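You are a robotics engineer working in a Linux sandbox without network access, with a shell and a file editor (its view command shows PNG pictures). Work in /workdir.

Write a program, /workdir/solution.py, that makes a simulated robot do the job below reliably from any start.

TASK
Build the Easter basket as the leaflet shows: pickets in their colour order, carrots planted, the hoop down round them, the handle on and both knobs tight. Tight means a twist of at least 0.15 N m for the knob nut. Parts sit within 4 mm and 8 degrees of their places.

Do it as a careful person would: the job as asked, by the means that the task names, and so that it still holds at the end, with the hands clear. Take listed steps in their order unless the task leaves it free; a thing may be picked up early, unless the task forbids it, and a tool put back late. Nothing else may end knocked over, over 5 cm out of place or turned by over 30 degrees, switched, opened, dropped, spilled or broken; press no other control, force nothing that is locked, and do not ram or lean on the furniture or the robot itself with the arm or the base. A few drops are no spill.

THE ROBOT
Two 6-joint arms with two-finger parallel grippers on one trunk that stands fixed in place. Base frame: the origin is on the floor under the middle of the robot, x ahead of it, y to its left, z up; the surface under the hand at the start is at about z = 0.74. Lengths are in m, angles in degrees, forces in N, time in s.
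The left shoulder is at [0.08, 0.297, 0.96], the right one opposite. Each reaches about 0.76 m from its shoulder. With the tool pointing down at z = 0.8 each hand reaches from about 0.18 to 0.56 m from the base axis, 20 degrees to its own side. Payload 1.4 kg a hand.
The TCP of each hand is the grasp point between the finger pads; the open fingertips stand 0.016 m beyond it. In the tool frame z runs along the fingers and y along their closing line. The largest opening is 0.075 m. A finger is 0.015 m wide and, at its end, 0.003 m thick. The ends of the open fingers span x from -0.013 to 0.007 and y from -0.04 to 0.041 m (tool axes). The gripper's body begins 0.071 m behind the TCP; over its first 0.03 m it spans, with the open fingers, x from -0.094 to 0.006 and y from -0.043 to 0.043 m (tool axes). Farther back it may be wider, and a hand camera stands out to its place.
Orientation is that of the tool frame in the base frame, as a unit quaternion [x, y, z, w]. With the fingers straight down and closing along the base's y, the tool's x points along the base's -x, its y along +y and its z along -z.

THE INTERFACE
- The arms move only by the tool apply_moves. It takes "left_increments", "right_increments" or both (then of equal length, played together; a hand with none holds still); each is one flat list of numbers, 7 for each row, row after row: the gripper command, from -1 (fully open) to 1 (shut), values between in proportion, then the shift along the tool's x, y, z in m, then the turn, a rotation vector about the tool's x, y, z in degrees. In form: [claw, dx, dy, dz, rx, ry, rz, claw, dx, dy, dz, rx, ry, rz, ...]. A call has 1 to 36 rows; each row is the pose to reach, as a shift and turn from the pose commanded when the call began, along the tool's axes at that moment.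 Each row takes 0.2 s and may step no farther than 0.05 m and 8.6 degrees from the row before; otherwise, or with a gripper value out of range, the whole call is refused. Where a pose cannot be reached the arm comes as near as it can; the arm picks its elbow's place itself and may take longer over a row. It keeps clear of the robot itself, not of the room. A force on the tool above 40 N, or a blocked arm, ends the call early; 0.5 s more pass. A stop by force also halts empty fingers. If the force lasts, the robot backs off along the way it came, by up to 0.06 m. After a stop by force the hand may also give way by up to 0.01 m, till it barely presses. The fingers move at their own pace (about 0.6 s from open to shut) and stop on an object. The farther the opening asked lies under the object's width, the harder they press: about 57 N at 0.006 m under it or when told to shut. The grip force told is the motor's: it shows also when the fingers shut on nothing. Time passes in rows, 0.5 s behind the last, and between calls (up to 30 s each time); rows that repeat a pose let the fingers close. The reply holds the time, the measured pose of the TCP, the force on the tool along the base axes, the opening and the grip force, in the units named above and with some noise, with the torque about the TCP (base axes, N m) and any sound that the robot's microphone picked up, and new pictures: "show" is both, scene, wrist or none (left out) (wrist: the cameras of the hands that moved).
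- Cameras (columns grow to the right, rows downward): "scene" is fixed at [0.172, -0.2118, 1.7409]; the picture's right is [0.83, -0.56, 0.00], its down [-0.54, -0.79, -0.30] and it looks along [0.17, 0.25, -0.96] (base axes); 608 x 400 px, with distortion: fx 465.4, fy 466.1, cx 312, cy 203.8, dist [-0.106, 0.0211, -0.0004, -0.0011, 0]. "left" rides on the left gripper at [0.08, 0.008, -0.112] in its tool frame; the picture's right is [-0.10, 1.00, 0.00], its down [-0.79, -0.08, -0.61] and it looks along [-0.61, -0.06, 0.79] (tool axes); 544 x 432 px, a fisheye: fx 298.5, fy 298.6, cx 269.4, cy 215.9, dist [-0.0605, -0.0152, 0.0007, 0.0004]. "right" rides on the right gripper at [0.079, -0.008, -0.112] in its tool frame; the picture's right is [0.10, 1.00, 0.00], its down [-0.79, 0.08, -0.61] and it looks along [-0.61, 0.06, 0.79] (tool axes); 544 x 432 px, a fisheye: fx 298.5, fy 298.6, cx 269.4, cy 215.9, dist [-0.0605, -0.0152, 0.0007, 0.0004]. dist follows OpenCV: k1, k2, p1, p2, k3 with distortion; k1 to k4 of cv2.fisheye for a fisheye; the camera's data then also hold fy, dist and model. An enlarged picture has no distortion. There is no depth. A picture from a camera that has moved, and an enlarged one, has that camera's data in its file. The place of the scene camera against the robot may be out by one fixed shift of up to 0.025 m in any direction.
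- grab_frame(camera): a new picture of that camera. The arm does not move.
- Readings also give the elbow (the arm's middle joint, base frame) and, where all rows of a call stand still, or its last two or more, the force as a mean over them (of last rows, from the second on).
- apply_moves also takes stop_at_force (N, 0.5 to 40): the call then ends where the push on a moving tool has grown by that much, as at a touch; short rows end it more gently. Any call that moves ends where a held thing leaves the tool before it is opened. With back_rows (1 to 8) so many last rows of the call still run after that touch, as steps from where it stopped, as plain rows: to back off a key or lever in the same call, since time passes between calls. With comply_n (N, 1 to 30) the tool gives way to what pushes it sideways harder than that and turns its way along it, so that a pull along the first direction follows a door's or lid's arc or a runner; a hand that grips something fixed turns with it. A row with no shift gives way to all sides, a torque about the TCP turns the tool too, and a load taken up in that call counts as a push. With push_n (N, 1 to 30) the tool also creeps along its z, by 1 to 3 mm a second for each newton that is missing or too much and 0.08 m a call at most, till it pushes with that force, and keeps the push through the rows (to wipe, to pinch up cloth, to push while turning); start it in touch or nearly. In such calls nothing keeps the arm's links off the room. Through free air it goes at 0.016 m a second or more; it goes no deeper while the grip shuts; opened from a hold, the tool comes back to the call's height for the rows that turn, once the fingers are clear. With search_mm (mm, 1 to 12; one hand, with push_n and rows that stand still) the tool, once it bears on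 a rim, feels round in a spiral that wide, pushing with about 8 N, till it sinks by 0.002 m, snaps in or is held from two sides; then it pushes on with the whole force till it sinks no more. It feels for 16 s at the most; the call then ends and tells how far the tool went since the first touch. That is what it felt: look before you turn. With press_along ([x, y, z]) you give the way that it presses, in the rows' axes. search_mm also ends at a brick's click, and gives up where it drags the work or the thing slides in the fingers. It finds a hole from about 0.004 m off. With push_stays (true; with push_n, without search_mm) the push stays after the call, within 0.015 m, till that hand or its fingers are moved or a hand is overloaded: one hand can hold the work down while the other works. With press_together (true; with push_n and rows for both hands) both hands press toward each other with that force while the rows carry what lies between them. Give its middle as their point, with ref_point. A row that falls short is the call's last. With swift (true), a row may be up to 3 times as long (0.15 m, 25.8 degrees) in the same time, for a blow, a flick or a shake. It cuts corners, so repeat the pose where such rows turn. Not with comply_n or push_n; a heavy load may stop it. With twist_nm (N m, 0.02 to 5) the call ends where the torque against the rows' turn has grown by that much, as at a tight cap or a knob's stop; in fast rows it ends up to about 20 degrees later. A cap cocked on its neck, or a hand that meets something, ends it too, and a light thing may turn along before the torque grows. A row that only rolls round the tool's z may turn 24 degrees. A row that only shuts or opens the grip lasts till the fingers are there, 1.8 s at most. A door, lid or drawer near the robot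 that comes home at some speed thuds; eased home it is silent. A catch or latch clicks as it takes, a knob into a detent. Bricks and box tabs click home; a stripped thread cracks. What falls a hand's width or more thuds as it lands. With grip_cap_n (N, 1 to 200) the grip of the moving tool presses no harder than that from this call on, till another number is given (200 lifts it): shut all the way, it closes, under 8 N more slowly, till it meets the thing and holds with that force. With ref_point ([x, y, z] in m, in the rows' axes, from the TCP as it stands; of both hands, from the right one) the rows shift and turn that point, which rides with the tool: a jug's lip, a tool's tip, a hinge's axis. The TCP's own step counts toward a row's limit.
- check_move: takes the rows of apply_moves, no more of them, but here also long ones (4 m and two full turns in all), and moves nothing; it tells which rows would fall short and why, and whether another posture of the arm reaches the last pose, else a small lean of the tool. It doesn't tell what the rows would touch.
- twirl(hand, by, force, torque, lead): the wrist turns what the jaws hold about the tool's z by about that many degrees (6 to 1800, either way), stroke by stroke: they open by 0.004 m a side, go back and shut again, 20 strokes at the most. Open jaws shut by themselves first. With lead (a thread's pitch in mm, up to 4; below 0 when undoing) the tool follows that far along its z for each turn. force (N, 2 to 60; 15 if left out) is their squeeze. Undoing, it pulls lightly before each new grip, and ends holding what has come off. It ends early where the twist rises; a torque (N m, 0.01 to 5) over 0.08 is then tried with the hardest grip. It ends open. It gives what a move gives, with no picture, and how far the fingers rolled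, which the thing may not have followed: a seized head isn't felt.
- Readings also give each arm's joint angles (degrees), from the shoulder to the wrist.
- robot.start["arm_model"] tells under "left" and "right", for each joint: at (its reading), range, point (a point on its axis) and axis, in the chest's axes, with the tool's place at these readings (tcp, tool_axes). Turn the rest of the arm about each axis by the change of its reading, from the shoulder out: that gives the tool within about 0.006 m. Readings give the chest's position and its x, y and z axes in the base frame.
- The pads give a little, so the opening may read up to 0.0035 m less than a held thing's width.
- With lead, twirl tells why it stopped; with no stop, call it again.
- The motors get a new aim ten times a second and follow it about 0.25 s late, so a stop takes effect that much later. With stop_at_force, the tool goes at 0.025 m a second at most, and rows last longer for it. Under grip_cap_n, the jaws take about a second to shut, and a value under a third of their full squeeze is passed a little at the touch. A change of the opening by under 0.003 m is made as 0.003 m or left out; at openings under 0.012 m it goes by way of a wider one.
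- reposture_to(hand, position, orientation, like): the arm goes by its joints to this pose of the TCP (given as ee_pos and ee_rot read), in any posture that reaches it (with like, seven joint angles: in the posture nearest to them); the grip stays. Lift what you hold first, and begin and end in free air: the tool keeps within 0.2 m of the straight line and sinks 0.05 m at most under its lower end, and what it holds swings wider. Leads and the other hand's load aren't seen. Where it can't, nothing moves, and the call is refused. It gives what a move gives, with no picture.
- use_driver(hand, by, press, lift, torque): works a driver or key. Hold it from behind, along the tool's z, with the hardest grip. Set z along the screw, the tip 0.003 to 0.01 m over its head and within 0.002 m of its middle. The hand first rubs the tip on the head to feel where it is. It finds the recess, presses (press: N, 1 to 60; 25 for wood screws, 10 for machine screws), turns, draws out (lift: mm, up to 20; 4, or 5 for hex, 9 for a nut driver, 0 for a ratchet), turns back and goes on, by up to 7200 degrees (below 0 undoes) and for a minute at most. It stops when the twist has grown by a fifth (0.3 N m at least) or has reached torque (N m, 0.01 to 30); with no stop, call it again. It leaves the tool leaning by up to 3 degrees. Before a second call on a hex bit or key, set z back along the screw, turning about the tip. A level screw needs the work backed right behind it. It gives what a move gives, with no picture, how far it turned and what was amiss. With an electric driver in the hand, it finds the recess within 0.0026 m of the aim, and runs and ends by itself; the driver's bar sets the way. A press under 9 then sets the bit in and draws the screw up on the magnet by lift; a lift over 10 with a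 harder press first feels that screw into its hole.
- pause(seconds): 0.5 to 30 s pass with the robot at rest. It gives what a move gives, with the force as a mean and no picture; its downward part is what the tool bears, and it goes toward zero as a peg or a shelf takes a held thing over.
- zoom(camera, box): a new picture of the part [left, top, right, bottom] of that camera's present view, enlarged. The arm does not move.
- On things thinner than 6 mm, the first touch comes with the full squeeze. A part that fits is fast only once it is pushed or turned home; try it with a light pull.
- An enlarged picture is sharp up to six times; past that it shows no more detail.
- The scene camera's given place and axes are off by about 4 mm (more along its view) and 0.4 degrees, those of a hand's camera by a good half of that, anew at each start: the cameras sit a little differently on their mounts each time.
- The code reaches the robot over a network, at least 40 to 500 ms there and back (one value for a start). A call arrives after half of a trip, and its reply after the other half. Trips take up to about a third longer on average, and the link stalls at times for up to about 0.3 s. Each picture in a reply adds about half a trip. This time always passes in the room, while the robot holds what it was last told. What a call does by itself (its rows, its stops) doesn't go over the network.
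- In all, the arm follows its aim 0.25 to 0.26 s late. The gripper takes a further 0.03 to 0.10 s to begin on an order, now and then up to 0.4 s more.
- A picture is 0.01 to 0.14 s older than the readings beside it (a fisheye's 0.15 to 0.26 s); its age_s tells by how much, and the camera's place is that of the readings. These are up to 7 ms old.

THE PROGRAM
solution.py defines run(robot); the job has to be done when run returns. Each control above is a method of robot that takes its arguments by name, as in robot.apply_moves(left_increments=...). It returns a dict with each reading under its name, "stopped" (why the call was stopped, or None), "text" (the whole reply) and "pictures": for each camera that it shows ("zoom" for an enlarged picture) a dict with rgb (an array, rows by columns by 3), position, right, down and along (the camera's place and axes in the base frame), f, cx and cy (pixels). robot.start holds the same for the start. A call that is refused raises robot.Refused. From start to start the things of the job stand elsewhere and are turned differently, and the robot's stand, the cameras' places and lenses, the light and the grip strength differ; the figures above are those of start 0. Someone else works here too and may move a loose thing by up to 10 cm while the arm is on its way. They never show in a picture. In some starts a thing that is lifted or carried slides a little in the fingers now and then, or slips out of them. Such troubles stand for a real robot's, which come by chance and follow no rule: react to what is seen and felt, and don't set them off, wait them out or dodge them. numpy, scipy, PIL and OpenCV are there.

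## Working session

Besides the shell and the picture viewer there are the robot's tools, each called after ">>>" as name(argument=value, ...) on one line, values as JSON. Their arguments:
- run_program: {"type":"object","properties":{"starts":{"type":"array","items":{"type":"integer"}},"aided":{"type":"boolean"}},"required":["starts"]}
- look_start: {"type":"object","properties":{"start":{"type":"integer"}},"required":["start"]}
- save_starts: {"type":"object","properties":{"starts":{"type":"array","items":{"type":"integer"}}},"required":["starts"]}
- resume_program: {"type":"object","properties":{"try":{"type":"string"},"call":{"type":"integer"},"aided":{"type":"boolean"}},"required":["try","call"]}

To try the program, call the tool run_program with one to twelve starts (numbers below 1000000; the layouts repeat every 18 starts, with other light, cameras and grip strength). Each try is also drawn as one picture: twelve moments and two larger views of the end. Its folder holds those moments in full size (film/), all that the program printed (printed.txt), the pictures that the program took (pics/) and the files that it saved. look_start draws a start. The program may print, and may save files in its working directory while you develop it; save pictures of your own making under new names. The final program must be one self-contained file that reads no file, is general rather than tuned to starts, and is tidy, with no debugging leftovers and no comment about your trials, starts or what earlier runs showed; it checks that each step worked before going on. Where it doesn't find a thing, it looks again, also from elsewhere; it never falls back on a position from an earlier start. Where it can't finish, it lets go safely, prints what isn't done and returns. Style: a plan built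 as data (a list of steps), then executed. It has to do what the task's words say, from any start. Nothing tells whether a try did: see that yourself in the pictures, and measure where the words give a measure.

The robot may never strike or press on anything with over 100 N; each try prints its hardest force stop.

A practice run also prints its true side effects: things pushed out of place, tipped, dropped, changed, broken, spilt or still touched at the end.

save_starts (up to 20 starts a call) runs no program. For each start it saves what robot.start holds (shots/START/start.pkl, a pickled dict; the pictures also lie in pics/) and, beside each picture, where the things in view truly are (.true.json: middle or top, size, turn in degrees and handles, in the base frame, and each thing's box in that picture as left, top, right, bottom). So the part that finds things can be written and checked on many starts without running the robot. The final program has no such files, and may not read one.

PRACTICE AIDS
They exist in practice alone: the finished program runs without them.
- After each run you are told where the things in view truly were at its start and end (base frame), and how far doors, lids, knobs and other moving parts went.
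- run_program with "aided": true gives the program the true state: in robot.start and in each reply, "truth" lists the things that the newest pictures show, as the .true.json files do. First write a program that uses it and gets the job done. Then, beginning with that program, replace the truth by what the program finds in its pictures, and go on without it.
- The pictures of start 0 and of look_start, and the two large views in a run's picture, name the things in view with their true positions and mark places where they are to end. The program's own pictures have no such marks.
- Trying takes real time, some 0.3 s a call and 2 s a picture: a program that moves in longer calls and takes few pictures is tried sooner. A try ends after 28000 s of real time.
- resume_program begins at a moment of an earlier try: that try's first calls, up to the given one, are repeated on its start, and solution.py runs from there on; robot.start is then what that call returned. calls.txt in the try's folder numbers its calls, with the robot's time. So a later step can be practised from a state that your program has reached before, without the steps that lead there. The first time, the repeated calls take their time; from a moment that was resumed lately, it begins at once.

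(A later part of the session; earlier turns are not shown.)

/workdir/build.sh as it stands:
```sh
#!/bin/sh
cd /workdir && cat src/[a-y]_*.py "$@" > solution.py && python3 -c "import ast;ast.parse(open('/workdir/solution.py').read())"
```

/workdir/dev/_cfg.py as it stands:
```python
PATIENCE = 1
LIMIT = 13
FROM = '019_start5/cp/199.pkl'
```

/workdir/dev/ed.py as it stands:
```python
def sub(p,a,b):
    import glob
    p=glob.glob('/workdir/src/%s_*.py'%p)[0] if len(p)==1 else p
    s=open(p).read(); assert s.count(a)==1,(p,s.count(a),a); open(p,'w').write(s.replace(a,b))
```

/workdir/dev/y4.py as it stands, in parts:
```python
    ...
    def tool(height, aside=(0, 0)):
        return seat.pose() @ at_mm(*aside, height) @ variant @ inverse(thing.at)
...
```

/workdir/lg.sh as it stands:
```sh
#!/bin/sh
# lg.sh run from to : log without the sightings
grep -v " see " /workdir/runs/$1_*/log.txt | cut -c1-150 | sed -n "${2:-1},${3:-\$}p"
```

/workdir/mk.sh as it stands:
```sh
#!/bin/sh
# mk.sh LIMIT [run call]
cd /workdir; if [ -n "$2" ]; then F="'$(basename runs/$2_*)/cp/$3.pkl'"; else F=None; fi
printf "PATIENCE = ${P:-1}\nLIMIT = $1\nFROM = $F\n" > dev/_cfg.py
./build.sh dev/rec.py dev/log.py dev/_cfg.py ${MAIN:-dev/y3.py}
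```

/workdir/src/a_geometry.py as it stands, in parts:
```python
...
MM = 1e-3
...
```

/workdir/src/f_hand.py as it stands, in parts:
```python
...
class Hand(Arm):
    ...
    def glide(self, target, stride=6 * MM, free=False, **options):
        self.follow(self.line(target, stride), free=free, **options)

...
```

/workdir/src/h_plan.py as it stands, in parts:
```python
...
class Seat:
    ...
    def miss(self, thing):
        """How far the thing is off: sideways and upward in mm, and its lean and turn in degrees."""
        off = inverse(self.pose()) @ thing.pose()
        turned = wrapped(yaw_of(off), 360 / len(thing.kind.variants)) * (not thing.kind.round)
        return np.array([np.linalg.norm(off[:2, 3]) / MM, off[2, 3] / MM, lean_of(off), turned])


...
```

```bash
cd /workdir && cat src/i_job.py src/j_hands.py
```

```text
# ---------------------------------------------------------------- the work

class Lost(Trouble):
    """A thing is not where it was believed to be."""

    def __init__(self, thing):
        super().__init__(f"the {thing.name} is not where it was")
        thing.found = False


SEATED = doubt((0.4, 0.4, 0.4), (1.5, 1.5, 1.0))
LOOKOUTS = ((0.30, 0.23, 0, -5), (0.30, 0.04, -15, -5), (0.42, 0.12, -10, 12))
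SPARE_LOOKOUTS = ((0.36, 0.30, -60, 10), (0.34, -0.02, 30, 10), (0.45, 0.2, -90, 20), (0.27, 0.12, -70, 0))
KIT_AREA = (abs(AREA - (0.42, -0.04)) < (0.29, 0.42)).all(-1)


class Finder:
    """Finds the things of the kit, at first and whenever one has got away."""

    def __init__(self, robot):
        self.cell = cell = Cell(robot)
        self.hands = list(cell.hands.values())
        self.loose = [cell.add(kind) for kind in ("base", "picket rack", "carrot rack", "hoop", "handle", "knob nut", "knob nut")]
        self.base, self.picket_rack, self.carrot_rack = self.loose[:3]
        self.pickets = [cell.add(colour + " picket") for colour in COLOURS * 2]
        self.carrots = [cell.add("carrot") for _ in RACK_HOLES]
        self.rack_slots = [Seat(self.picket_rack, at, [12.7]) for at in RACK_SLOTS]
        self.rack_holes = [Seat(self.carrot_rack, at, [12.7]) for at in RACK_HOLES]
        self.goals = []
        for thing, seat in zip(self.pickets + self.carrots, self.rack_slots + self.rack_holes):
            self.settle(thing, seat)

    @staticmethod
    def settle(thing, seat, variant=np.eye(4)):
        thing.put(seat.host, seat.at @ variant, SEATED)
        thing.seat = seat

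    def rise(self, hand):
        """Straight up, till the hand and what it holds are above the whole kit."""
        low = carry(hand.pose(), hand.body().corners)[:, 2].min()
        for height in np.diff(np.linspace(0, max(TABLE + 0.2 - low, 0), 3)):
            if height > 5 * MM:
                hand.glide(hand.raised(hand.pose(), height), 12 * MM)

    def scene_views(self, middles, size):
        for hand in self.hands:
            self.rise(hand)
            hand.park()
        for middle in middles:
            yield self.cell.view("scene", np.r_[middle[:2], TABLE] + ring(size / 2, 0))

    def lookout_views(self, lookouts, hands):
        for hand in hands:
            for x, y, yaw, tilt in lookouts:
                tool = shift(x, y * hand.side, 0.97) @ grasp_frame(yaw * hand.side, tilt)
                try:
                    hand.travel(hand.raised(tool, 0.07 * bool(hand.held())), None if hand.held() else 75)
                except Trouble:
                    continue
                yield self.wide_view(hand)
            hand.park()

    def wide_view(self, hand):
        view = self.cell.view(hand.name)
        if not hand.held():
            self.cell.measure_fingers(view)
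        return view

    def colours_in(self, view):
        """How much of each colour a view shows at the top of each picket in the rack."""
        back = inverse(self.cell.cameras[view.camera].pose())
        tops = np.array([carry(back @ seat.pose(), block((-6, 0, 6), (0,), (68, 74, 80)) * MM) for seat in self.rack_slots])
        return np.array([(sampled(view.painted(c), view.project(tops)) * view.shows(tops)).mean(1) for c in COLOURS * 2])

    def survey(self):
        """Find everything, and let both arms learn their errors from it."""
        cell, colours = self.cell, np.zeros((8, 8))
        views = itertools.chain(self.scene_views([(0.42, y) for y in (0.15, -0.03, -0.21)], 0.5),
                                self.lookout_views(LOOKOUTS, self.hands[::-1]), [None],
                                self.lookout_views(SPARE_LOOKOUTS, self.hands))
        for view in views:
            order = linear_sum_assignment(-colours)[1]
            if view is None and all(t.found for t in self.loose) and colours[range(8), order].min() > 0.7:
                break
            for thing in sorted(self.loose, key=lambda t: not t.found) if view else ():
                if thing.found:
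                    cell.measure(view, thing)
                elif cell.spot(view, thing, KIT_AREA, thing.kind.rests[:1]):
                    for rider in cell.things:
                        rider.found |= rider.rides_on(thing)
            if view and self.picket_rack.found:
                colours += self.colours_in(view)
        for hand in self.hands:
            hand.park()
        missing = [t.name for t in self.loose if not t.found]
        if missing:
            raise Trouble("not found: " + ", ".join(missing))
        for picket, slot in zip(self.pickets, order):
            self.settle(picket, self.rack_slots[slot])
        cell.note_ground(*self.loose)

    def free_seats(self, thing):
        """The empty slots or holes that the thing would go into."""
        family = next((group for group in (self.pickets, self.carrots) if thing in group), [thing])
        seats = self.rack_slots if thing in self.pickets else self.rack_holes if thing in self.carrots else []
        seats = seats + [goal for goal in self.goals if goal.kind in [t.kind for t in family]]
        return [seat for seat in seats if not any(t.seat is seat for t in self.cell.things if t is not thing)]

    def near_views(self, point):
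        for hand in self.hands:
            if np.linalg.norm((hand.pose()[:3, 3] - point)[:2]) < 0.25:
                self.rise(hand)
                yield self.wide_view(hand)

    def in_a_seat(self, view, thing):
        before = thing.pose()
        for seat in self.free_seats(thing):
            self.settle(thing, seat)
            if seat.host.found and self.cell.measure(view, thing):
                thing.found = True
                return True
        thing.put(None, before, np.zeros((6, 6)))
        return False

    def locate(self, thing):
        """Find a thing again that is not where it was."""
        cell, last = self.cell, thing.middle()
        thing.put(None, thing.pose(), np.zeros((6, 6)))
        allowed = np.linalg.norm(AREA - last[:2], axis=-1) < 0.3
        hands = sorted(self.hands, key=lambda hand: -hand.side * last[1])
        for view in itertools.chain(self.near_views(last), self.scene_views([last], 0.36),
                                    self.lookout_views(LOOKOUTS + SPARE_LOOKOUTS, hands)):
            self.measure_all(view)
            if cell.spot(view, thing, allowed, thing.kind.rests) or self.in_a_seat(view, thing):
                if thing in self.loose:
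                    cell.note_ground(thing)
                return
        raise Trouble(f"the {thing.name} is nowhere to be seen")

    def measure_all(self, view, first=()):
        """Measure these things and then all that stand on the table; returns what came of the first."""
        seen = [self.cell.measure(view, thing) for thing in first]
        for thing in self.loose:
            if thing.found and thing.parent is None and thing not in first:
                self.cell.measure(view, thing)
        return seen

    def look(self, hand, *things, marks=None):
        """Measure things with a hand's camera, enlarged on the marks if there are any. Raises if one is gone."""
        things, seen = [thing for thing in things if thing], [None]
        if marks is not None:
            view = self.cell.view(hand.name, marks)
            seen = [self.cell.measure(view, thing) for thing in things]
        if marks is None or False in seen:
            seen = self.measure_all(self.wide_view(hand), things)
        if False in seen:
            raise Lost(things[seen.index(False)])
        return all(seen)


class Handler(Finder):
    """Takes things and puts them into their seats."""

    TRIES = ((0, 0), (0, 0), (0.7, 0), (-0.7, 0), (0, 0.7), (0, -0.7), (1, 1), (-1, -1), (1, -1), (-1, 1))

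    def take(self, hand, thing, grasp, variant):
        def tool(back):
            return thing.pose() @ variant @ grasp.at @ at_mm(z=-back)

        def aside():
            return np.linalg.norm(gap(tool(0), hand.pose())[:2])

        host, small = thing.parent, thing.shape.size < 0.12
        hand.travel(tool(grasp.approach), grasp.open)
        self.look(hand, host, thing)
        if aside() > 3 * MM:
            hand.glide(tool(grasp.approach), free=True)
            self.look(hand, host, thing)
        try:
            for back in (18, 0):
                hand.glide(tool(back), 4 * MM, free=back > 0)
                self.look(hand, host, thing, marks=thing.corners() if small else None)
            if aside() > 1.2 * MM:
                hand.glide(tool(0), 2 * MM)
            hand.grip(grasp.shut)
            if not hand.holds(grasp):
                raise Trouble(f"the fingers missed the {thing.name}")
        except Trouble:
            self.let_go(hand, grasp)
            raise
        self.hold(hand, thing, grasp, variant)

    def hold(self, hand, thing, grasp, variant):
        """The fingers have closed and centred the thing between them; lift it clear."""
        depth, host = thing.depth(), thing.parent
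        off = gap(variant @ grasp.at, inverse(thing.pose()) @ hand.pose()) * (1, 0, 1, 0, 1, 0) * (not grasp.rough)
        at = inverse(nudged(grasp.at if thing.kind.round else variant @ grasp.at, off))
        thing.put(hand, at, doubt_at(at, (1, 0.2, 1), (4, 3, 2) if grasp.rough else (0.3, 1.5, 0.4)))
        hand.grasp = grasp
        if host:
            self.jostle(host)
        hand.glide(at_mm(z=depth + 14) @ hand.pose(), 3 * MM)
        self.look(hand, host, thing, marks=thing.corners() if thing.shape.size < 0.12 else None)

    @staticmethod
    def jostle(thing):
        """A touch may have shifted what the thing stands on."""
        while thing.parent:
            thing = thing.parent
        thing.loosen(doubt_at(pose(thing.at[:3, :3]), (0.7, 0.7, 0), (0, 0, 0.4)))

    def let_go(self, hand, grasp):
        """Open, and draw the fingers back the way they came."""
        hand.ease()
        hand.grip(grasp.open)
        hand.glide(hand.raised(hand.pose() @ at_mm(z=-grasp.approach), 0), 5 * MM)

    def lower(self, hand, thing, seat, variant):
        """Bring a held thing over its seat and down past every edge on the way."""
        def tool(height, aside=(0, 0)):
            return at_mm(*aside, height) @ seat.pose() @ variant @ inverse(thing.at)

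        hand.travel(tool(seat.hover))
        self.look(hand, seat.host, thing)
        for level in seat.levels:
            for aside in self.TRIES:
                hand.glide(tool(level + 7), 3 * MM, free=level == seat.levels[0] and seat.miss(thing)[1] > level + 7)
                for mark in seat.marks:
                    around = carry(at_mm(z=level) @ seat.pose(), np.array(mark) * MM) + block((-25, 25), (-25, 25), (-12, 25)) * MM
                    self.look(hand, seat.host, thing, marks=around)
                hand.glide(tool(level + 3.5, aside), 1.5 * MM)
                hand.glide(tool(level - 8, aside), 1.5 * MM)
                self.jostle(seat.host)
                if seat.miss(thing)[1] < level - 3.5:
                    break
                thing.loosen(thing.unrest() / 25)
            else:
                hand.glide(tool(seat.hover), 3 * MM)
                raise Trouble(f"the {thing.name} does not go down")
        hand.glide(tool(seat.release - 3 * (seat.release == 0)), 2 * MM)
        if seat.miss(thing)[1] > seat.release + 4:
            hand.glide(tool(seat.hover), 3 * MM)
            raise Trouble(f"the {thing.name} stops short of its seat")

    def place(self, hand, thing, seat, variant):
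        self.lower(hand, thing, seat, variant)
        if seat.host:
            self.settle(thing, seat, variant)
        else:
            thing.put(None, seat.at @ variant, doubt_at(pose((seat.at @ variant)[:3, :3]), (3, 3, 0.2), (0.05, 0.05, 2)))
        self.let_go(hand, hand.grasp)
        self.look(hand, seat.host, thing)

    def stops(self, thing, goal):
        """Where the thing might be put down on its way, to be taken anew."""
        seats = [seat for seat in self.free_seats(thing) if seat is not goal and seat is not thing.seat]
        if thing is self.base:
            return []
        room, rng = table_room(self.cell, [thing]), np.random.default_rng(0)
        for rest in thing.kind.rests[thing in self.pickets + self.carrots:]:
            poses, left = resting_places(room, thing.kind, rest, 5, range(0, 360, 30))
            seats += [Seat(None, at) for at in rng.permutation(poses[left > 18 * MM])[:60]]
        return seats

    def moves_for(self, thing, goal):
        cost, moves = plan_moves(self.cell, thing, goal, [])
        return (cost, moves) if cost < 10 + 6 * bool(thing.parent in self.hands) else plan_moves(self.cell, thing, goal, self.stops(thing, goal))

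    def bring(self, thing, goal, finish):
        """Take the thing and carry it to its goal, by way of stops if need be; `finish` puts it there."""
        for _ in range(8):
            moves = self.moves_for(thing, goal)[1]
            if not moves:
                raise Trouble(f"no way to bring the {thing.name}")
            seat, hand, grasp, variant = moves[thing.parent in self.hands]
            for other in self.hands:
                if other is not hand:
                    other.park()
            if thing.parent is not hand:
                self.take(hand, thing, grasp, variant)
            elif seat is goal:
                return finish(hand, thing, seat, variant)
            else:
                self.place(hand, thing, seat, variant)
        raise Trouble(f"the {thing.name} does not get to its place")
```

```bash
cd /workdir && cat src/k_build.py; for f in rec log y2 y3 y4 t6 dv ed; do echo "#### $f"; cat dev/$f.py; done
```

```text
# ---------------------------------------------------------------- the plan

Step = collections.namedtuple("Step", "title action parts levels release marks", defaults=((HOLE_DEPTH,), 0.0, ((0, 0, 0),)))
PATIENCE = 12
SUNK = PLATE - HOLE_DEPTH
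HOLES = ((-POST_X, 0, 0), (POST_X, 0, 0))

PLAN = [
    Step("far row of pickets", "place", [(f"{c} picket", (x, ROW_Y, SUNK)) for c, x in zip(COLOURS[::-1], SLOT_X)]),
    Step("carrots", "place", [("carrot", (x, 0, SUNK)) for x in HOLE_X]),
    Step("near row of pickets", "place", [(f"{c} picket", (x, -ROW_Y, SUNK)) for c, x in zip(COLOURS, SLOT_X)]),
    Step("hoop", "place", [("hoop", (0, 0, SHOULDER))], (STUD_TOP - SHOULDER, POST_TOP - SHOULDER), 27.0, HOLES),
    Step("handle", "place", [("handle", (0, 0, POST_TOP))], (STUD_TOP - POST_TOP,), 0.0, HOLES),
    Step("knobs", "screw_on", [("knob nut", (x, 0, POST_TOP + HANDLE_FOOT)) for x in (-POST_X, POST_X)], (13.5,), 10.0),
]


class Builder(Handler):
    """Works through the plan."""

    def __init__(self, robot, plan):
        super().__init__(robot)
        self.plan, self.fitted = plan, {}
        self.seats = [[Seat(self.base, at_mm(*at), step.levels, step.release, step.marks, self.cell.kinds[kind])
                       for kind, at in step.parts] for step in plan]
        self.goals = sum(self.seats, [])

    def spare(self, goal):
        return [t for t in self.cell.things if t.kind is goal.kind and t not in self.fitted.values()]

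    def awkwardness(self, poses, goals):
        """How ill the base at each of these poses would suit the worst of these goals."""
        worst = np.zeros(len(poses))
        for goal in goals:
            if goal not in self.fitted:
                grasps = [g for g in goal.kind.grasps if g.cost < 1.3 and not g.rough][::1 + goal.kind.round]
                variants = goal.kind.variants[::1 + 3 * goal.kind.round]
                now = [Seat(None, t.pose()) for t in self.spare(goal)]
                then = [Seat(None, at @ goal.at, goal.levels, goal.release) for at in poses]
                costs = []
                for hand in self.hands:
                    taking = reach_costs(hand, now, grasps, variants).min((0, 2))
                    taking = np.minimum(taking, 5 if self.spare(goal)[0] in self.loose else np.inf) - [g.cost for g in grasps]
                    costs.append((taking + reach_costs(hand, then, grasps, variants).min(2)).min(1))
                worst = np.maximum(worst, np.min(costs, 0))
        return worst

    def station(self, needed, later):
        """A better place for the base, if the arms would ill reach the needed goals where it stands."""
        now = self.awkwardness([self.base.pose()], needed)[0]
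        if now < 2.2:
            return None
        poses, room = resting_places(table_room(self.cell, [self.base]), self.base.kind, np.eye(4), 3, range(0, 180, 15))
        poses, room = poses[room > 8 * MM], room[room > 8 * MM]
        cost = self.awkwardness(poses, needed)
        poses, room, cost = (a[cost < min(now - 0.8, 9)] for a in (poses, room, cost))
        if len(poses):
            cost += 4 * np.exp(-room / (12 * MM)) + sum(0.7 * np.minimum(self.awkwardness(poses, goals), 5) for goals in later)
        options = [(extra + plan_moves(self.cell, self.base, Seat(None, at), [])[0] / 2, k, at)
                   for k, (extra, at) in enumerate(sorted(zip(cost, poses), key=lambda pair: pair[0])[:25])]
        return Seat(None, min(options)[2]) if options and np.isfinite(min(options)[0]) else None

    def face_away(self):
        """The base is the same either way round; its far row is the one farther from the picket rack's arm."""
        away = self.base.pose()[:3, 3] - SHOULDER_AT["left" if self.picket_rack.pose()[1, 3] > 0 else "right"]
        if self.base.pose()[:3, 1] @ away < 0:
            for goal in self.goals:
                goal.at = about("z", 180) @ goal.at @ about("z", 180)

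    def next_part(self, goals):
        """The goal farthest from the arm first, so that no neighbour hides it, and the handiest part for it."""
        goal = max(goals, key=lambda g: np.linalg.norm(g.pose()[:3, 3] - SHOULDER_AT["left"]))
        return goal, min(self.spare(goal), key=lambda thing: self.moves_for(thing, goal)[0])

    def screw_on(self, hand, nut, seat, variant):
        self.lower(hand, nut, seat, variant)
        raise Trouble("not yet")

    def take_stock(self):
        """After trouble: notice what has left the fingers, and find whatever has got away."""
        for hand in self.hands:
            thing = hand.held()
            if thing and not hand.holds(hand.grasp):
                thing.found = False
            if thing and not thing.found:
                thing.put(None, thing.pose(), np.zeros((6, 6)))
                self.let_go(hand, hand.grasp)
        for thing in self.loose + self.pickets + self.carrots:
            if not thing.found:
                self.locate(thing)
        self.fitted = {goal: thing for goal, thing in self.fitted.items() if thing.seat is goal}

    def advance(self, k):
        """Fit one more part of step k."""
        step, todo = self.plan[k], [goal for goal in self.seats[k] if goal not in self.fitted]
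        held = next(filter(None, (hand.held() for hand in self.hands)), None)
        if held is None or held is self.base:
            last = k == len(self.plan) - 2
            station = self.station(todo + self.seats[k + 1] * last, self.seats[k + 1 + last:])
            if station or held:
                self.bring(self.base, station or Seat(None, self.base.pose()), self.place)
            if not self.fitted:
                self.face_away()
        goal, thing = self.next_part(todo)
        thing = held if held and held.kind is goal.kind else thing
        self.bring(thing, goal, getattr(self, step.action))
        miss = goal.miss(thing)
        print("fitted", thing.name, miss)
        self.fitted[goal] = thing

    def work(self):
        troubles = 0
        while troubles < PATIENCE:
            try:
                self.take_stock()
                k = next((k for k, goals in enumerate(self.seats) if any(goal not in self.fitted for goal in goals)), None)
                if k is None:
                    return
                self.advance(k)
            except Trouble as trouble:
                troubles += 1
                print(trouble)
#### rec


# ---- dev harness
import pickle, time, traceback, os, json, glob
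np.set_printoptions(precision=3, suppress=True, linewidth=170)
U6 = np.r_[[MM] * 3, [DEG] * 3]
import builtins
_LOG = open('log.txt', 'w')
def print(*a, **k): builtins.print(*a, file=_LOG, flush=True)
class Rec:
    def __init__(s, robot):
        s.r, s.start, s.Refused, s.n, s.t0, s.busy = robot, robot.start, robot.Refused, 0, time.time(), 0
        s.f = open('rec.pkl', 'wb'); pickle.dump(('start', {}, robot.start), s.f); s.truth = robot.start.get('truth'); s.last = robot.start
    def __getattr__(s, m):
        if m.startswith('__'): raise AttributeError(m)
        def call(**kw):
            t = time.time(); s.n += 1
            r = getattr(s.r, m)(**kw); s.busy += time.time() - t
            pickle.dump((m, kw, r), s.f); s.f.flush()
            if r.get('truth'): s.truth = r['truth']
            if 'clock' in r and 'left_ee_pos' in r: s.last = r
            odd = [l for l in r['text'].split('\n') if l and not l.startswith(('clock', 'left', 'right', 'chest', 'every row'))]
            if r.get('stopped') or (odd and m not in ('zoom', 'grab_frame')): print('   [%d] %s' % (s.n, m), r.get('stopped'), ' | '.join(odd)[:400])
            return r
        return call
    def __reduce__(s): return (int, (0,))
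def dump_fit(cell, view, node, shape, fit, before):
    name = getattr(node, 'name', '?')
    g = gap(before, fit.place) / U6
    print('   [%d] see %s %s share %.2f n %d moved %s' % (cell.robot.n, view.camera[0], name, fit.share, fit.count, g.round(1)))
    if hasattr(fit, 'outline'):
        if not hasattr(view, 'im'): view.im = cv2.resize(np.clip(view.rgb * 1.25, 0, 255).astype(np.uint8), None, fx=1.5, fy=1.5, interpolation=cv2.INTER_CUBIC)
        for p, l in zip(fit.outline.pixel, fit.like.max(1)):
            cv2.circle(view.im, tuple((((p + .5) * 1.5 - .5) * 16).round().astype(int).tolist()), 12, (0, 255, 0) if l > .4 else (255, 0, 0), -1, cv2.LINE_AA, 4)
        os.makedirs('ov', exist_ok=True); cv2.imwrite('ov/%03d.jpg' % cell.robot.n, view.im[..., ::-1])
_fit = Cell.fit
def _logged_fit(self, view, node, shape, *a, **k):
    before = self.belief.expect(self.cameras[view.camera], node)[0]
    fit = _fit(self, view, node, shape, *a, **k)
    if fit.count >= 15 and (node not in self.hands.values() or fit.share < .7): dump_fit(self, view, node, shape, fit, before)
    return fit
Cell.fit = _logged_fit
def true_things(s):
    T = {}
    for f in glob.glob(f'/workdir/shots/{s % 18}/pics/*.true.json'):
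        for t in json.load(open(f))['things']: T[t['name'], tuple(t['centre'])] = t
    return list(T.values())
def start_no(): return int(os.getcwd().split('start')[-1])
def compare(cell, s):
    T = true_things(s); out = []
    for t in cell.things:
        c = [np.array(u['centre']) for u in T if u['name'].endswith(t.name)]
        if c: out.append((t.name, round(min(np.linalg.norm(t.middle() - u) for u in c) / MM, 1) if t.found else None))
    return out
#### log

def status(hand, tag, target=None):
    r = hand.cell.robot.last
    e = '' if target is None else 'err %s' % np.r_[(hand.pose()[:3, 3] - target[:3, 3]) / MM, gap(target, hand.pose())[3:] / DEG].round(1)
    print('[%d] t%.0f' % (hand.cell.robot.n, r['clock']), hand.name[0], tag, e, 'F', hand.force, 'M', hand.moment, 'w %.1f' % hand.width, hand.squeeze)
def _wrap(cls, name, before=None, after=None):
    old = getattr(cls, name)
    def new(self, *a, **k):
        if before: before(self, *a, **k)
        out = old(self, *a, **k)
        if after: after(self, *a, **k)
        return out
    setattr(cls, name, new)
def _gd(g):
    R = g.at[:3, :3] @ DOWN[:3, :3].T
    return 'tilt %.0f%s' % (lean_of(R), ' rough' * g.rough)
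_wrap(Hand, 'glide', after=lambda h, t, *a, **k: status(h, 'glide z%.1f' % (t[2, 3] / MM - 740), t))
_wrap(Hand, 'travel', after=lambda h, t, *a, **k: status(h, 'travel %s' % t[:3, 3].round(3), t))
_wrap(Hand, 'grip', after=lambda h, o, **k: status(h, 'grip %.0f' % o))
_wrap(Handler, 'take', before=lambda s, h, t, g, v: print('== TAKE', h.name, t.name, _gd(g), t.pose()[:3, 3].round(3)))
_wrap(Handler, 'lower', before=lambda s, h, t, seat, v: print('== LOWER', h.name, t.name, seat.host and seat.host.name, seat.pose()[:3, 3].round(3)),
      after=lambda s, h, t, seat, v: print('   miss', seat.miss(t).round(1)))
_wrap(Finder, 'locate', before=lambda s, t: print('== LOCATE', t.name, t.middle().round(3)), after=lambda s, t: print('   found at', t.middle().round(3), 'lean %.0f' % lean_of(t.pose())))
class _P(pickle.Pickler):
    def persistent_id(s, o):
        if isinstance(o, Rec): return 'Rec!'
        if isinstance(o, type) and globals().get(o.__name__) is o and o.__module__ == Cell.__module__: return o.__name__
class _U(pickle.Unpickler):
    def persistent_load(s, n): return None if n == 'Rec!' else globals()[n]
def checkpoint(job):
    os.makedirs('cp', exist_ok=True)
    with open('cp/%d.pkl' % job.cell.robot.n, 'wb') as f: _P(f).dump((job, job.cell.robot.n))
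    print('CHECKPOINT', job.cell.robot.n, 'fitted', len(job.fitted), 'real %.0f' % (time.time() - job.cell.robot.t0))
def restore(robot, path):
    job, n = _U(open(path, 'rb')).load(); job.cell.robot = Rec(robot); job.cell.robot.n = n
    fresh = kinds()
    for name, kind in job.cell.kinds.items(): kind.__dict__.update(fresh[name].__dict__)
    for t in job.cell.things: t.__dict__.pop('shape', None)
    for h in job.hands:
        if h.grasp is not None and h.held(): h.grasp = min(h.held().kind.grasps, key=lambda g: abs(g.at - h.grasp.at).sum())
    return job
class Enough(Exception): pass
LIMIT = 99
def _adv(job, k):
    checkpoint(job)
    if len(job.fitted) >= LIMIT: raise Enough
_wrap(Builder, 'advance', before=_adv)
def drive(job, go):
    try: go()
    except Enough: pass
    except Exception: builtins.print(traceback.format_exc()[-700:])
    r = job.cell.robot
    builtins.print('fitted', len(job.fitted), 'calls', r.n, 'real %.0f busy %.0f' % (time.time() - r.t0, r.busy))
#### y2
import types
def fake(s):
    """a Handler on a start's readings, with things at their true places"""
    r = types.SimpleNamespace(start=pickle.load(open(f'/workdir/shots/{s}/start.pkl', 'rb')))
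    from ts import truth
    f = JOB(r); T = truth(s)
    for t, n in zip(f.loose, ('base', 'rack', 'crack', 'hoop', 'handle', 'nut0', 'nut1')): t.put(None, T[n], doubt(1, 1))
    for t in f.cell.things[2:]: t.found = True
    todo = list(f.pickets)
    for seat, c in zip(f.rack_slots, ("yellow", "blue", "yellow", "blue", "lilac", "pink", "pink", "lilac")):
        p = next(p for p in todo if p.name.startswith(c)); todo.remove(p); f.settle(p, seat)
    f.cell.note_ground(*f.loose)
    for h in f.hands: h.moved_to(joints_for(h.name, shift(0.25, 0.45 * h.side, 1.0) @ grasp_frame(30 * h.side)))
    return f
#### y3
def run(robot):
    if FROM: job = restore(robot, '/workdir/runs/' + FROM); drive(job, job.work)
    else: job = Builder(Rec(robot), PLAN); drive(job, lambda: (job.survey(), job.work()))
#### y4
def exp(job, hand, thing, seat, variant):
    def tool(height, aside=(0, 0)):
        return seat.pose() @ at_mm(*aside, height) @ variant @ inverse(thing.at)
    def off(): return ((inverse(seat.pose()) @ thing.pose())[:3, 3] / MM).round(1)
    hand.travel(tool(seat.hover)); job.look(hand, seat.host, thing); level = 12; res = collections.defaultdict(list)
    for i in range(10):
        for style, top, mid, stride in (('A', 7, 3.5, 1.5), ('B', 12, None, 4), ('C', 7, None, .7), ('D', 20, None, 8), ('E', 14, 5, 3)):
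            hand.glide(tool(level + top), 3 * MM)
            if style == 'A':
                around = carry(at_mm(z=level) @ seat.pose(), np.zeros(3)) + block((-25, 25), (-25, 25), (-12, 25)) * MM
                job.look(hand, seat.host, thing, marks=around)
            if mid: hand.glide(tool(level + mid), stride * MM)
            before = off()
            hand.glide(tool(level - 8), stride * MM); o = off(); job.jostle(seat.host)
            res[style].append('+' if o[2] < level - 3.5 else '(%.1f %.1f)' % tuple(o[:2])); print('TRY', style, before, o)
    for k in res: builtins.print(k, *res[k])
    raise Enough
def run(robot):
    job = restore(robot, '/workdir/runs/' + FROM)
    goal, thing = job.next_part([g for g in job.seats[2] if g not in job.fitted])
    drive(job, lambda: job.bring(thing, goal, functools.partial(exp, job)))
#### t6
from dv import *
exec(open('dev/y2.py').read()); JOB=lambda r:Builder(r,PLAN)
for s in map(int,sys.argv[1:]):
    f=fake(s); t=time.time(); out=[]
    for k,(step,goals) in enumerate(zip(PLAN,f.seats)):
        need=goals+(f.seats[5] if k==4 else [])
        st=f.station(need,f.seats[k+1+(k==4):])
        if st:
            c,m=f.moves_for(f.base,st); out.append('[B %s%.1f %.2f %.2f %.0f]'%(m[0][1].name[0],c,*st.at[:2,3],yaw_of(st.at))); f.base.at=st.at@m[1][3]@inverse(m[0][3])
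        if k==0: f.face_away()
        while todo:=[g for g in goals if g not in f.fitted]:
            g,th=f.next_part(todo); c,m=f.moves_for(th,g)
            out.append(''.join(x[1].name[0].upper() if x[2].rough else x[1].name[0] for x in m[::2])+'%.0f'%c); f.settle(th,g); f.fitted[g]=th
        out.append('|')
    print(s,' '.join(out),'%.0fs'%(time.time()-t),flush=True)
#### dv
import glob,pickle,json,sys,time
for f in sorted(glob.glob('/workdir/src/[a-y]_*.py')): exec(compile(open(f).read(),f,'exec'),globals())
from PIL import Image
sys.path.insert(0,"/workdir"); from sheet import sheet
np.set_printoptions(precision=4,suppress=True,linewidth=170)
def xload(run): return [l for l in pickle.load(open(run+'/log.pkl','rb')) if l[0]=='pic']
def rd(r,h): return pose(Rotation.from_quat(r[h+'_ee_rot']).as_matrix(),r[h+'_ee_pos'])
def cam_spread(place,dp,da):
    """covariance of object nudges from a camera error dp (m), da (deg) about a point 0.13 ahead"""
    J=np.array([gap(place,shift(0,0,.13)@nudged(np.eye(4),e*1e-5)@shift(0,0,-.13)@place)/1e-5 for e in np.eye(6)]).T
    return J@np.diag([dp]*3+[da*DEG]*3)**2@J.T
def draw(view,items,k=2,gain=1.25):
    im=cv2.resize(np.clip(view.rgb*gain,0,255).astype(np.uint8),None,fx=k,fy=k,interpolation=cv2.INTER_CUBIC)
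    for sh,place,oth,col in items:
        o=Outline(view,sh,place,oth,5000)
        for p in o.pixel: cv2.circle(im,tuple((((p+.5)*k-.5)*16).round().astype(int).tolist()),10,col,-1,cv2.LINE_AA,4)
    return im
def recs(run):
    out=[];f=open(f'/workdir/runs/{run}/rec.pkl','rb')
    while True:
        try: out.append(pickle.load(f))
        except EOFError: return out
def jac(h,q):
    L=links(h,q);ax=[2,1,1,1,0,2];p=L[-1][:3,3]
    return np.array([np.r_[np.cross(L[j][:3,ax[j]],p-L[j][:3,3]),L[j][:3,ax[j]]] for j in range(6)]).T
def history(run,h):
    R=recs(run);aim=told_pose(R[0][2],h);out=[]
    for n,(m,kw,r) in enumerate(R):
        path=[]
        if m=='apply_moves' and h+'_increments' in kw:
            rows=np.array(kw[h+'_increments']).reshape(-1,7)
            path=[joints_for(h,nudged(aim,np.r_[w[1:4],w[4:]*DEG])) for w in rows]
            aim=nudged(aim,np.r_[rows[-1,1:4],rows[-1,4:]*DEG])
        if h+'_ee_pos' in r and h+'_force' in r:
            q=joints_for(h,told_pose(r,h));tau=jac(h,q).T@np.r_[r[h+'_force'],r[h+'_moment']]
            out.append(dict(n=n,q=q,c=joints_for(h,aim),tau=tau,path=path,t=r['clock'],r=r,m=m,kw=kw))
    return out
import resource; resource.setrlimit(resource.RLIMIT_AS,(3<<30,3<<30))
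#### ed
def sub(p,a,b):
    import glob
    p=glob.glob('/workdir/src/%s_*.py'%p)[0] if len(p)==1 else p
    s=open(p).read(); assert s.count(a)==1,(p,s.count(a),a); open(p,'w').write(s.replace(a,b))
```

View /workdir/start0/pics/000_scene.png

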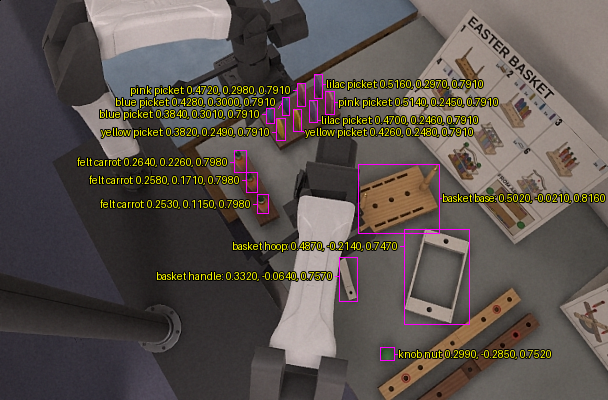

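```bash
cd /workdir && ls runs/019_start5 runs/019_start5/cp v | head -120; ./lg.sh 019 | tail -70
```

```text
runs/019_start5:
calls.txt
cp
film
film.png
log.txt
ov
pics
printed.txt
rec.pkl
solution.py

runs/019_start5/cp:
103.pkl
125.pkl
148.pkl
171.pkl
199.pkl

v:
a.png
b.png
s.png
s1.png
s2.png
t.png
w1.png
z1.png
[167] t284 l glide z75.1 err [ 0.7 -0.4  1.6 -0.  -0.1  0. ] F [ 2.  -0.7  2.2] M [-0.01  0.06 -0.05] w 13.3 17.8
   miss [ 0.9 -1.4  0.1  0. ]
[169] t286 l grip 36  F [-0.3  0.   0. ] M [0.01 0.   0.04] w 36.2 0.0
[170] t289 l glide z139.2 err [ 0.7  1.6 -2.8 -0.   0.1  0.4] F [ 0.6 -0.3 -1.1] M [-0.07 -0.02 -0.05] w 36.2 0.0
fitted carrot [ 0.231 -0.102  1.432 -0.   ]
CHECKPOINT 171 fitted 7 real 127
== TAKE left pink picket tilt 15 [0.466 0.173 0.746]
[172] t295 l travel [0.467 0.184 0.865] err [-0.  -2.4  1.5 -0.3 -0.1  0.4] F [-1.5  0.1  1.2] M [-0.01 -0.02 -0.05] w 19.4 0.0
[174] t297 l glide z106.3 err [ 0.9  1.   0.5 -0.2 -0.1 -0. ] F [-0.1  0.2  1.8] M [-0.04  0.06  0.  ] w 19.4 0.0
[176] t299 l glide z88.9 err [ 0.1  0.4  0.7 -0.  -0.2  0.1] F [ 3.4 -0.8  0.8] M [ 0.    0.06 -0.08] w 19.4 0.0
[178] t301 l grip 0  F [-1.5  1.3  2.4] M [ 0.01  0.02 -0.01] w 4.1 57.3
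[179] t303 l glide z115.3 err [-0.6  0.4 -3.6  0.5  0.1  0.2] F [-0.8 -0.8 -2.6] M [ 0.01 -0.05  0.07] w 4.1 56.6
== LOWER left pink picket base [0.469 0.075 0.747]
[181] t308 l travel [0.466 0.075 0.857] err [ 1.8  1.5  1.1  0.  -0.1 -0.2] F [ 0.5 -0.8  0.5] M [ 0.02  0.03 -0.02] w 4.1 57.4
[183] t310 l glide z108.1 err [-0.5  1.6  1.1 -0.   0.  -0.1] F [-0.2  0.9  1.8] M [-0.04  0.06 -0.02] w 4.1 56.6
[185] t312 l glide z104.7 err [-1.3  1.1 -2.1 -0.   0.3  0.1] F [-1.1  1.7  2.2] M [-0.02  0.05 -0.01] w 4.1 56.7
[186] t314 l glide z93.2 err [-1.3  0.9  8.9  0.   0.2  0. ] F [-0.6  0.3  6.7] M [0.06 0.15 0.03] w 4.1 57.4
[187] t315 l glide z108.2 err [-0.2  0.2 -0.4 -0.1  0.3  0.1] F [-0.8  1.  -0.5] M [-0.04 -0.04  0.  ] w 4.1 57.0
[189] t316 l glide z104.5 err [-0.8  0.5 -2.3 -0.2  0.3  0.1] F [ 3.8 -1.9  0. ] M [0.02 0.05 0.  ] w 4.1 57.5
[190] t319 l glide z93.0 err [-1.3  0.4  7.8 -0.1  0.2  0. ] F [ 0.9 -0.9  6.4] M [0.11 0.16 0.01] w 4.1 56.7
[191] t320 l glide z108.0 err [0.  0.2 0.  0.  0.3 0. ] F [-0.6 -0.4 -1.5] M [ 0.   -0.05  0.  ] w 4.1 57.0
[193] t321 l glide z104.5 err [-0.3  0.1 -0.8 -0.   0.1 -0. ] F [-1.8  0.9  0. ] M [-0.02  0.02 -0.03] w 4.1 57.2
[194] t324 l glide z93.0 err [-0.2  0.2  0.2 -0.  -0.1 -0. ] F [-2.5  1.4  0.8] M [ 0.    0.06 -0.01] w 4.1 57.2
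[195] t325 l glide z86.0 err [ 0.4  0.   2.3  0.1 -0.3  0. ] F [ 0.6 -1.5  2.4] M [ 0.1   0.11 -0.01] w 4.1 56.3
   miss [ 0.9 -0.7  0.3 -0. ]
[197] t327 l grip 19  F [ 1.1 -1.6  1.2] M [0.01 0.01 0.  ] w 19.1 0.0
[198] t329 l glide z124.6 err [ 0.7  2.  -4.5 -0.3  0.5  0.2] F [ 0.4  0.3 -1.8] M [-0.01  0.   -0.04] w 19.1 0.2
fitted pink picket [ 0.2   -0.255  1.466 -0.043]
CHECKPOINT 199 fitted 8 real 174
== TAKE left yellow picket tilt 10 [0.378 0.175 0.746]
[200] t334 l travel [0.378 0.182 0.866] err [ 1.2 -2.2  0.6  0.   0.   0.1] F [ 0.1 -0.3  1.4] M [ 0.01  0.01 -0.01] w 19.1 0.1
[202] t337 l glide z106.9 err [-1.2  1.8 -2.2  0.4  0.2 -0. ] F [ 0.8 -0.4  2. ] M [0.07 0.01 0.03] w 19.1 0.0
[204] t339 l glide z91.6 err [ 0.6  1.4 -1.   0.1 -0.1 -0. ] F [-3.8  0.1  0.7] M [ 0.04 -0.06  0.07] w 19.1 0.1
[206] t341 l glide z88.1 err [ 0.2  1.4 -0.3  0.1 -0.   0. ] F [ 0.9 -0.1  1.3] M [ 0.    0.02 -0.04] w 19.1 0.0
[207] t342 l grip 0  F [-0.1  0.5  2.3] M [-0.08  0.01  0.  ] w 4.1 57.0
[208] t345 l glide z115.1 err [ 0.7 -0.  -1.7  0.   0.   0.4] F [-0.5 -0.7 -2.1] M [-0.03 -0.02  0.03] w 4.1 56.3
== LOWER left yellow picket base [0.439 0.081 0.747]
[210] t351 l travel [0.436 0.082 0.856] err [ 0.9  2.3  0.9  0.1  0.1 -0.3] F [-2.5  1.9 -0.8] M [-0.04 -0.01 -0.05] w 4.1 56.5
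[212] t353 l glide z103.4 err [-0.1  0.7  1.   0.1 -0.  -0. ] F [-5.8  3.8 -0.3] M [ 0.01 -0.02  0.05] w 4.1 57.0
[214] t354 l glide z102.5 err [ 1.6  0.3 -1.1  0.1 -0.1 -0.1] F [ 6.3 -3.6  0.4] M [0.07 0.05 0.01] w 4.1 57.4
[215] t356 l glide z91.0 err [ 1.   0.2  9.  -0.1 -0.3 -0. ] F [ 2.  -1.6  8.6] M [ 0.05 -0.01  0.  ] w 4.1 57.3
[216] t358 l glide z106.0 err [-1.5  0.9 -2.2 -0.1  0.4  0.1] F [-0.4  0.8 -1.5] M [ 0.02 -0.01 -0.02] w 4.1 57.1
[218] t359 l glide z103.5 err [-0.2  0.9 -2.6 -0.1  0.3  0. ] F [ 5.6 -2.9 -0.1] M [0.05 0.02 0.02] w 4.1 56.7
[219] t361 l glide z92.0 err [-0.6  0.6  8.3 -0.2  0.4  0.1] F [3.1 0.  8. ] M [0.09 0.   0.  ] w 4.1 57.0
[220] t362 l glide z107.0 err [-0.3  0.2 -2.7 -0.2  0.5  0.1] F [-0.9  1.2 -1.3] M [ 0.   -0.05  0.01] w 4.1 57.1
[222] t363 l glide z104.1 err [ 0.2 -1.1 -1.   0.2 -0.2  0. ] F [ 1.6 -2.2  0.7] M [ 0.08  0.03 -0.04] w 4.1 56.6
[223] t366 l glide z92.6 err [ 1.2 -0.9  7.8  0.2 -0.4  0.1] F [ 2.1 -2.3  7.5] M [0.04 0.09 0.  ] w 4.1 56.9
[224] t367 l glide z107.6 err [ 0.4 -0.1 -1.5  0.   0.3  0.1] F [ 5.2 -0.7 -1.5] M [ 0.    0.02 -0.04] w 4.1 57.7
[226] t368 l glide z105.0 err [ 0.9  0.1 -1.5 -0.   0.3 -0. ] F [ 3.2 -2.2 -0.3] M [ 0.    0.07 -0.07] w 4.1 56.7
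[227] t370 l glide z93.5 err [-0.3  0.   6.6 -0.   0.3 -0. ] F [ 3.3 -1.6  7.4] M [ 0.04  0.15 -0.01] w 4.1 57.1
[228] t371 l glide z108.5 err [-0.4  0.1 -2.3 -0.2  0.4  0.2] F [ 3.3 -1.6 -1.4] M [-0.07  0.05  0.05] w 4.1 56.9
[230] t372 l glide z105.5 err [-0.9  0.2 -3.4 -0.1  0.3 -0. ] F [ 0.3 -0.6 -0.2] M [ 0.05  0.06 -0.03] w 4.1 56.7
[231] t374 l glide z94.0 err [ 0.1  0.   5.8 -0.  -0.   0.1] F [-0.2 -0.1  6. ] M [0.03 0.08 0.05] w 4.1 57.0
[232] t376 l glide z109.0 err [-0.2  0.5 -2.3 -0.1  0.4  0. ] F [-0.7  0.6 -1.6] M [ 0.01 -0.03 -0.02] w 4.1 57.8
[234] t377 l glide z105.9 err [ 0.8  0.2 -1.3  0.1 -0.2 -0. ] F [ 0.9 -0.8  0.7] M [ 0.04  0.03 -0.03] w 4.1 56.6
[235] t379 l glide z94.4 err [ 0.3 -0.3  6.   0.1 -0.3 -0.2] F [ 1.4 -0.6  7. ] M [0.   0.12 0.02] w 4.1 56.8
[236] t380 l glide z109.4 err [-0.7 -0.3 -3.4  0.1  0.3  0.4] F [-0.3 -0.6 -1.8] M [ 0.02 -0.04  0.01] w 4.1 57.3
[238] t382 l glide z106.0 err [ 1.5 -0.2 -0.2 -0.  -0.4 -0.1] F [ 1.5 -1.1  0.2] M [0.04 0.07 0.02] w 4.1 57.0
[239] t384 l glide z94.5 err [ 0.9 -0.5  6.3  0.2 -0.3  0. ] F [ 3.3 -2.1  6.5] M [ 0.11 -0.01  0.01] w 4.1 56.9
[240] t385 l glide z109.5 err [-0.3  1.1 -2.5 -0.2  0.1 -0.1] F [-3.5  1.2 -1.6] M [-0.03 -0.04 -0.04] w 4.1 57.1
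[242] t387 l glide z106.5 err [-1.1  0.4 -2.9  0.   0.2  0.1] F [ 3.7 -1.8  0.6] M [ 0.03  0.04 -0.03] w 4.1 56.7
[243] t389 l glide z95.0 err [-0.2 -0.3  5.5  0.   0.   0.1] F [ 1.5 -1.1  6. ] M [0.04 0.11 0.02] w 4.1 57.4
[244] t390 l glide z110.0 err [ 0.5  0.7 -1.4 -0.4  0.1  0.1] F [ 1.5 -1.5 -0.6] M [-0.02  0.    0.03] w 4.1 57.2
[246] t392 l glide z106.7 err [ 1.  -0.5  0.5  0.3 -0.2 -0. ] F [-1.   0.8  1.7] M [ 0.06 -0.01 -0.01] w 4.1 57.6
[247] t394 l glide z95.2 err [-0.2  0.1  5.4  0.1 -0.  -0. ] F [ 1.5 -1.1  5.8] M [0.06 0.12 0.04] w 4.1 56.7
[248] t395 l glide z110.2 err [-0.6  0.4 -4.7 -0.1  0.4  0.3] F [-0.8  0.1 -1.9] M [-0.05 -0.02  0.02] w 4.1 57.1
[250] t397 l glide z106.7 err [-0.7  0.  -4.3 -0.2  0.6  0.2] F [ 3.9 -2.   0.2] M [-0.01  0.03 -0.02] w 4.1 56.9
[251] t398 l glide z95.2 err [-1.1  0.4  5.2 -0.3  0.6 -0.1] F [ 3.1 -1.7  5.6] M [ 0.02 -0.04 -0.08] w 4.1 57.4
[252] t400 l glide z119.2 err [-0.1 -0.1 -3.  -0.1  0.5  0.4] F [-3.4  1.5 -1.1] M [ 0.   -0.09 -0.02] w 4.1 57.2
the yellow picket does not go down
```

```bash
cd /workdir && cp -r src bak/ctx5 && python3 - <<'E'
import sys; sys.path.insert(0,'dev')
from ed import sub
sub('j','''                hand.glide(tool(level + 7), 3 * MM, free=level == seat.levels[0] and seat.miss(thing)[1] > level + 7)
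''','''                hand.glide(tool(level + 13, aside), 3 * MM)
''')
sub('j','''                hand.glide(tool(level + 3.5, aside), 1.5 * MM)
                hand.glide(tool(level - 8, aside), 1.5 * MM)
''','''                hand.glide(tool(level - 8, aside), 4 * MM)
''')
E
./mk.sh 13 019 199
```

```text
(no output)
```

>>> resume_program(try="019_start5", call=199)

```text
start 5: the program ran to its end; ended at 517 s after 126 calls; force stops 0; side effects: basket handle is still touched; picture: runs/023_start5/film.png
truly, at the start (base frame, m): basket base middle [0.408, 0.045, 0.816], turned 169.0 degrees; pink picket middle [0.416, 0.228, 0.791], turned -91.0 degrees; yellow picket middle [0.371, 0.177, 0.791], turned -91.0 degrees; blue picket middle [0.328, 0.23, 0.791], turned -91.0 degrees; lilac picket middle [0.46, 0.228, 0.791], turned -91.0 degrees; lilac picket middle [0.415, 0.176, 0.791], turned -91.0 degrees; blue picket middle [0.372, 0.229, 0.791], turned -91.0 degrees; yellow picket middle [0.327, 0.178, 0.791], turned -91.0 degrees; pink picket middle [0.459, 0.176, 0.791], turned -91.0 degrees; felt carrot middle [0.256, 0.259, 0.798], turned -92.0 degrees; felt carrot middle [0.254, 0.203, 0.798], turned -92.0 degrees; felt carrot middle [0.253, 0.147, 0.798], turned -92.0 degrees; basket hoop middle [0.458, -0.19, 0.747], turned 99.0 degrees; basket handle middle [0.216, -0.117, 0.757], turned 104.0 degrees; knob nut middle [0.272, 0.023, 0.752], turned -2.0 degrees; knob nut middle [0.349, -0.157, 0.752], turned -155.0 degrees
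truly, at the end (base frame, m): basket base middle [0.409, 0.045, 0.816], turned 169.0 degrees; pink picket middle [0.355, 0.014, 0.791], turned -11.0 degrees; yellow picket middle [0.432, 0.084, 0.791], turned -11.0 degrees; blue picket middle [0.415, 0.0, 0.791], turned -11.0 degrees; lilac picket middle [0.445, -0.006, 0.791], turned -11.0 degrees; lilac picket middle [0.371, 0.096, 0.791], turned -12.0 degrees; blue picket middle [0.401, 0.09, 0.791], turned -11.0 degrees; yellow picket middle [0.385, 0.008, 0.791], turned -11.0 degrees; pink picket middle [0.462, 0.078, 0.791], turned -11.0 degrees; felt carrot middle [0.369, 0.052, 0.798], turned -176.0 degrees; felt carrot middle [0.408, 0.045, 0.798], turned 169.0 degrees; felt carrot middle [0.448, 0.038, 0.798], turned 4.0 degrees; basket hoop middle [0.409, 0.045, 0.811], turned -11.0 degrees; basket handle middle [0.408, 0.045, 0.917], turned -11.0 degrees; knob nut middle [0.272, 0.023, 0.752], turned -2.0 degrees; knob nut middle [0.349, -0.157, 0.752], turned -155.0 degrees
fitted 12 calls 325 real 233 busy 216
```

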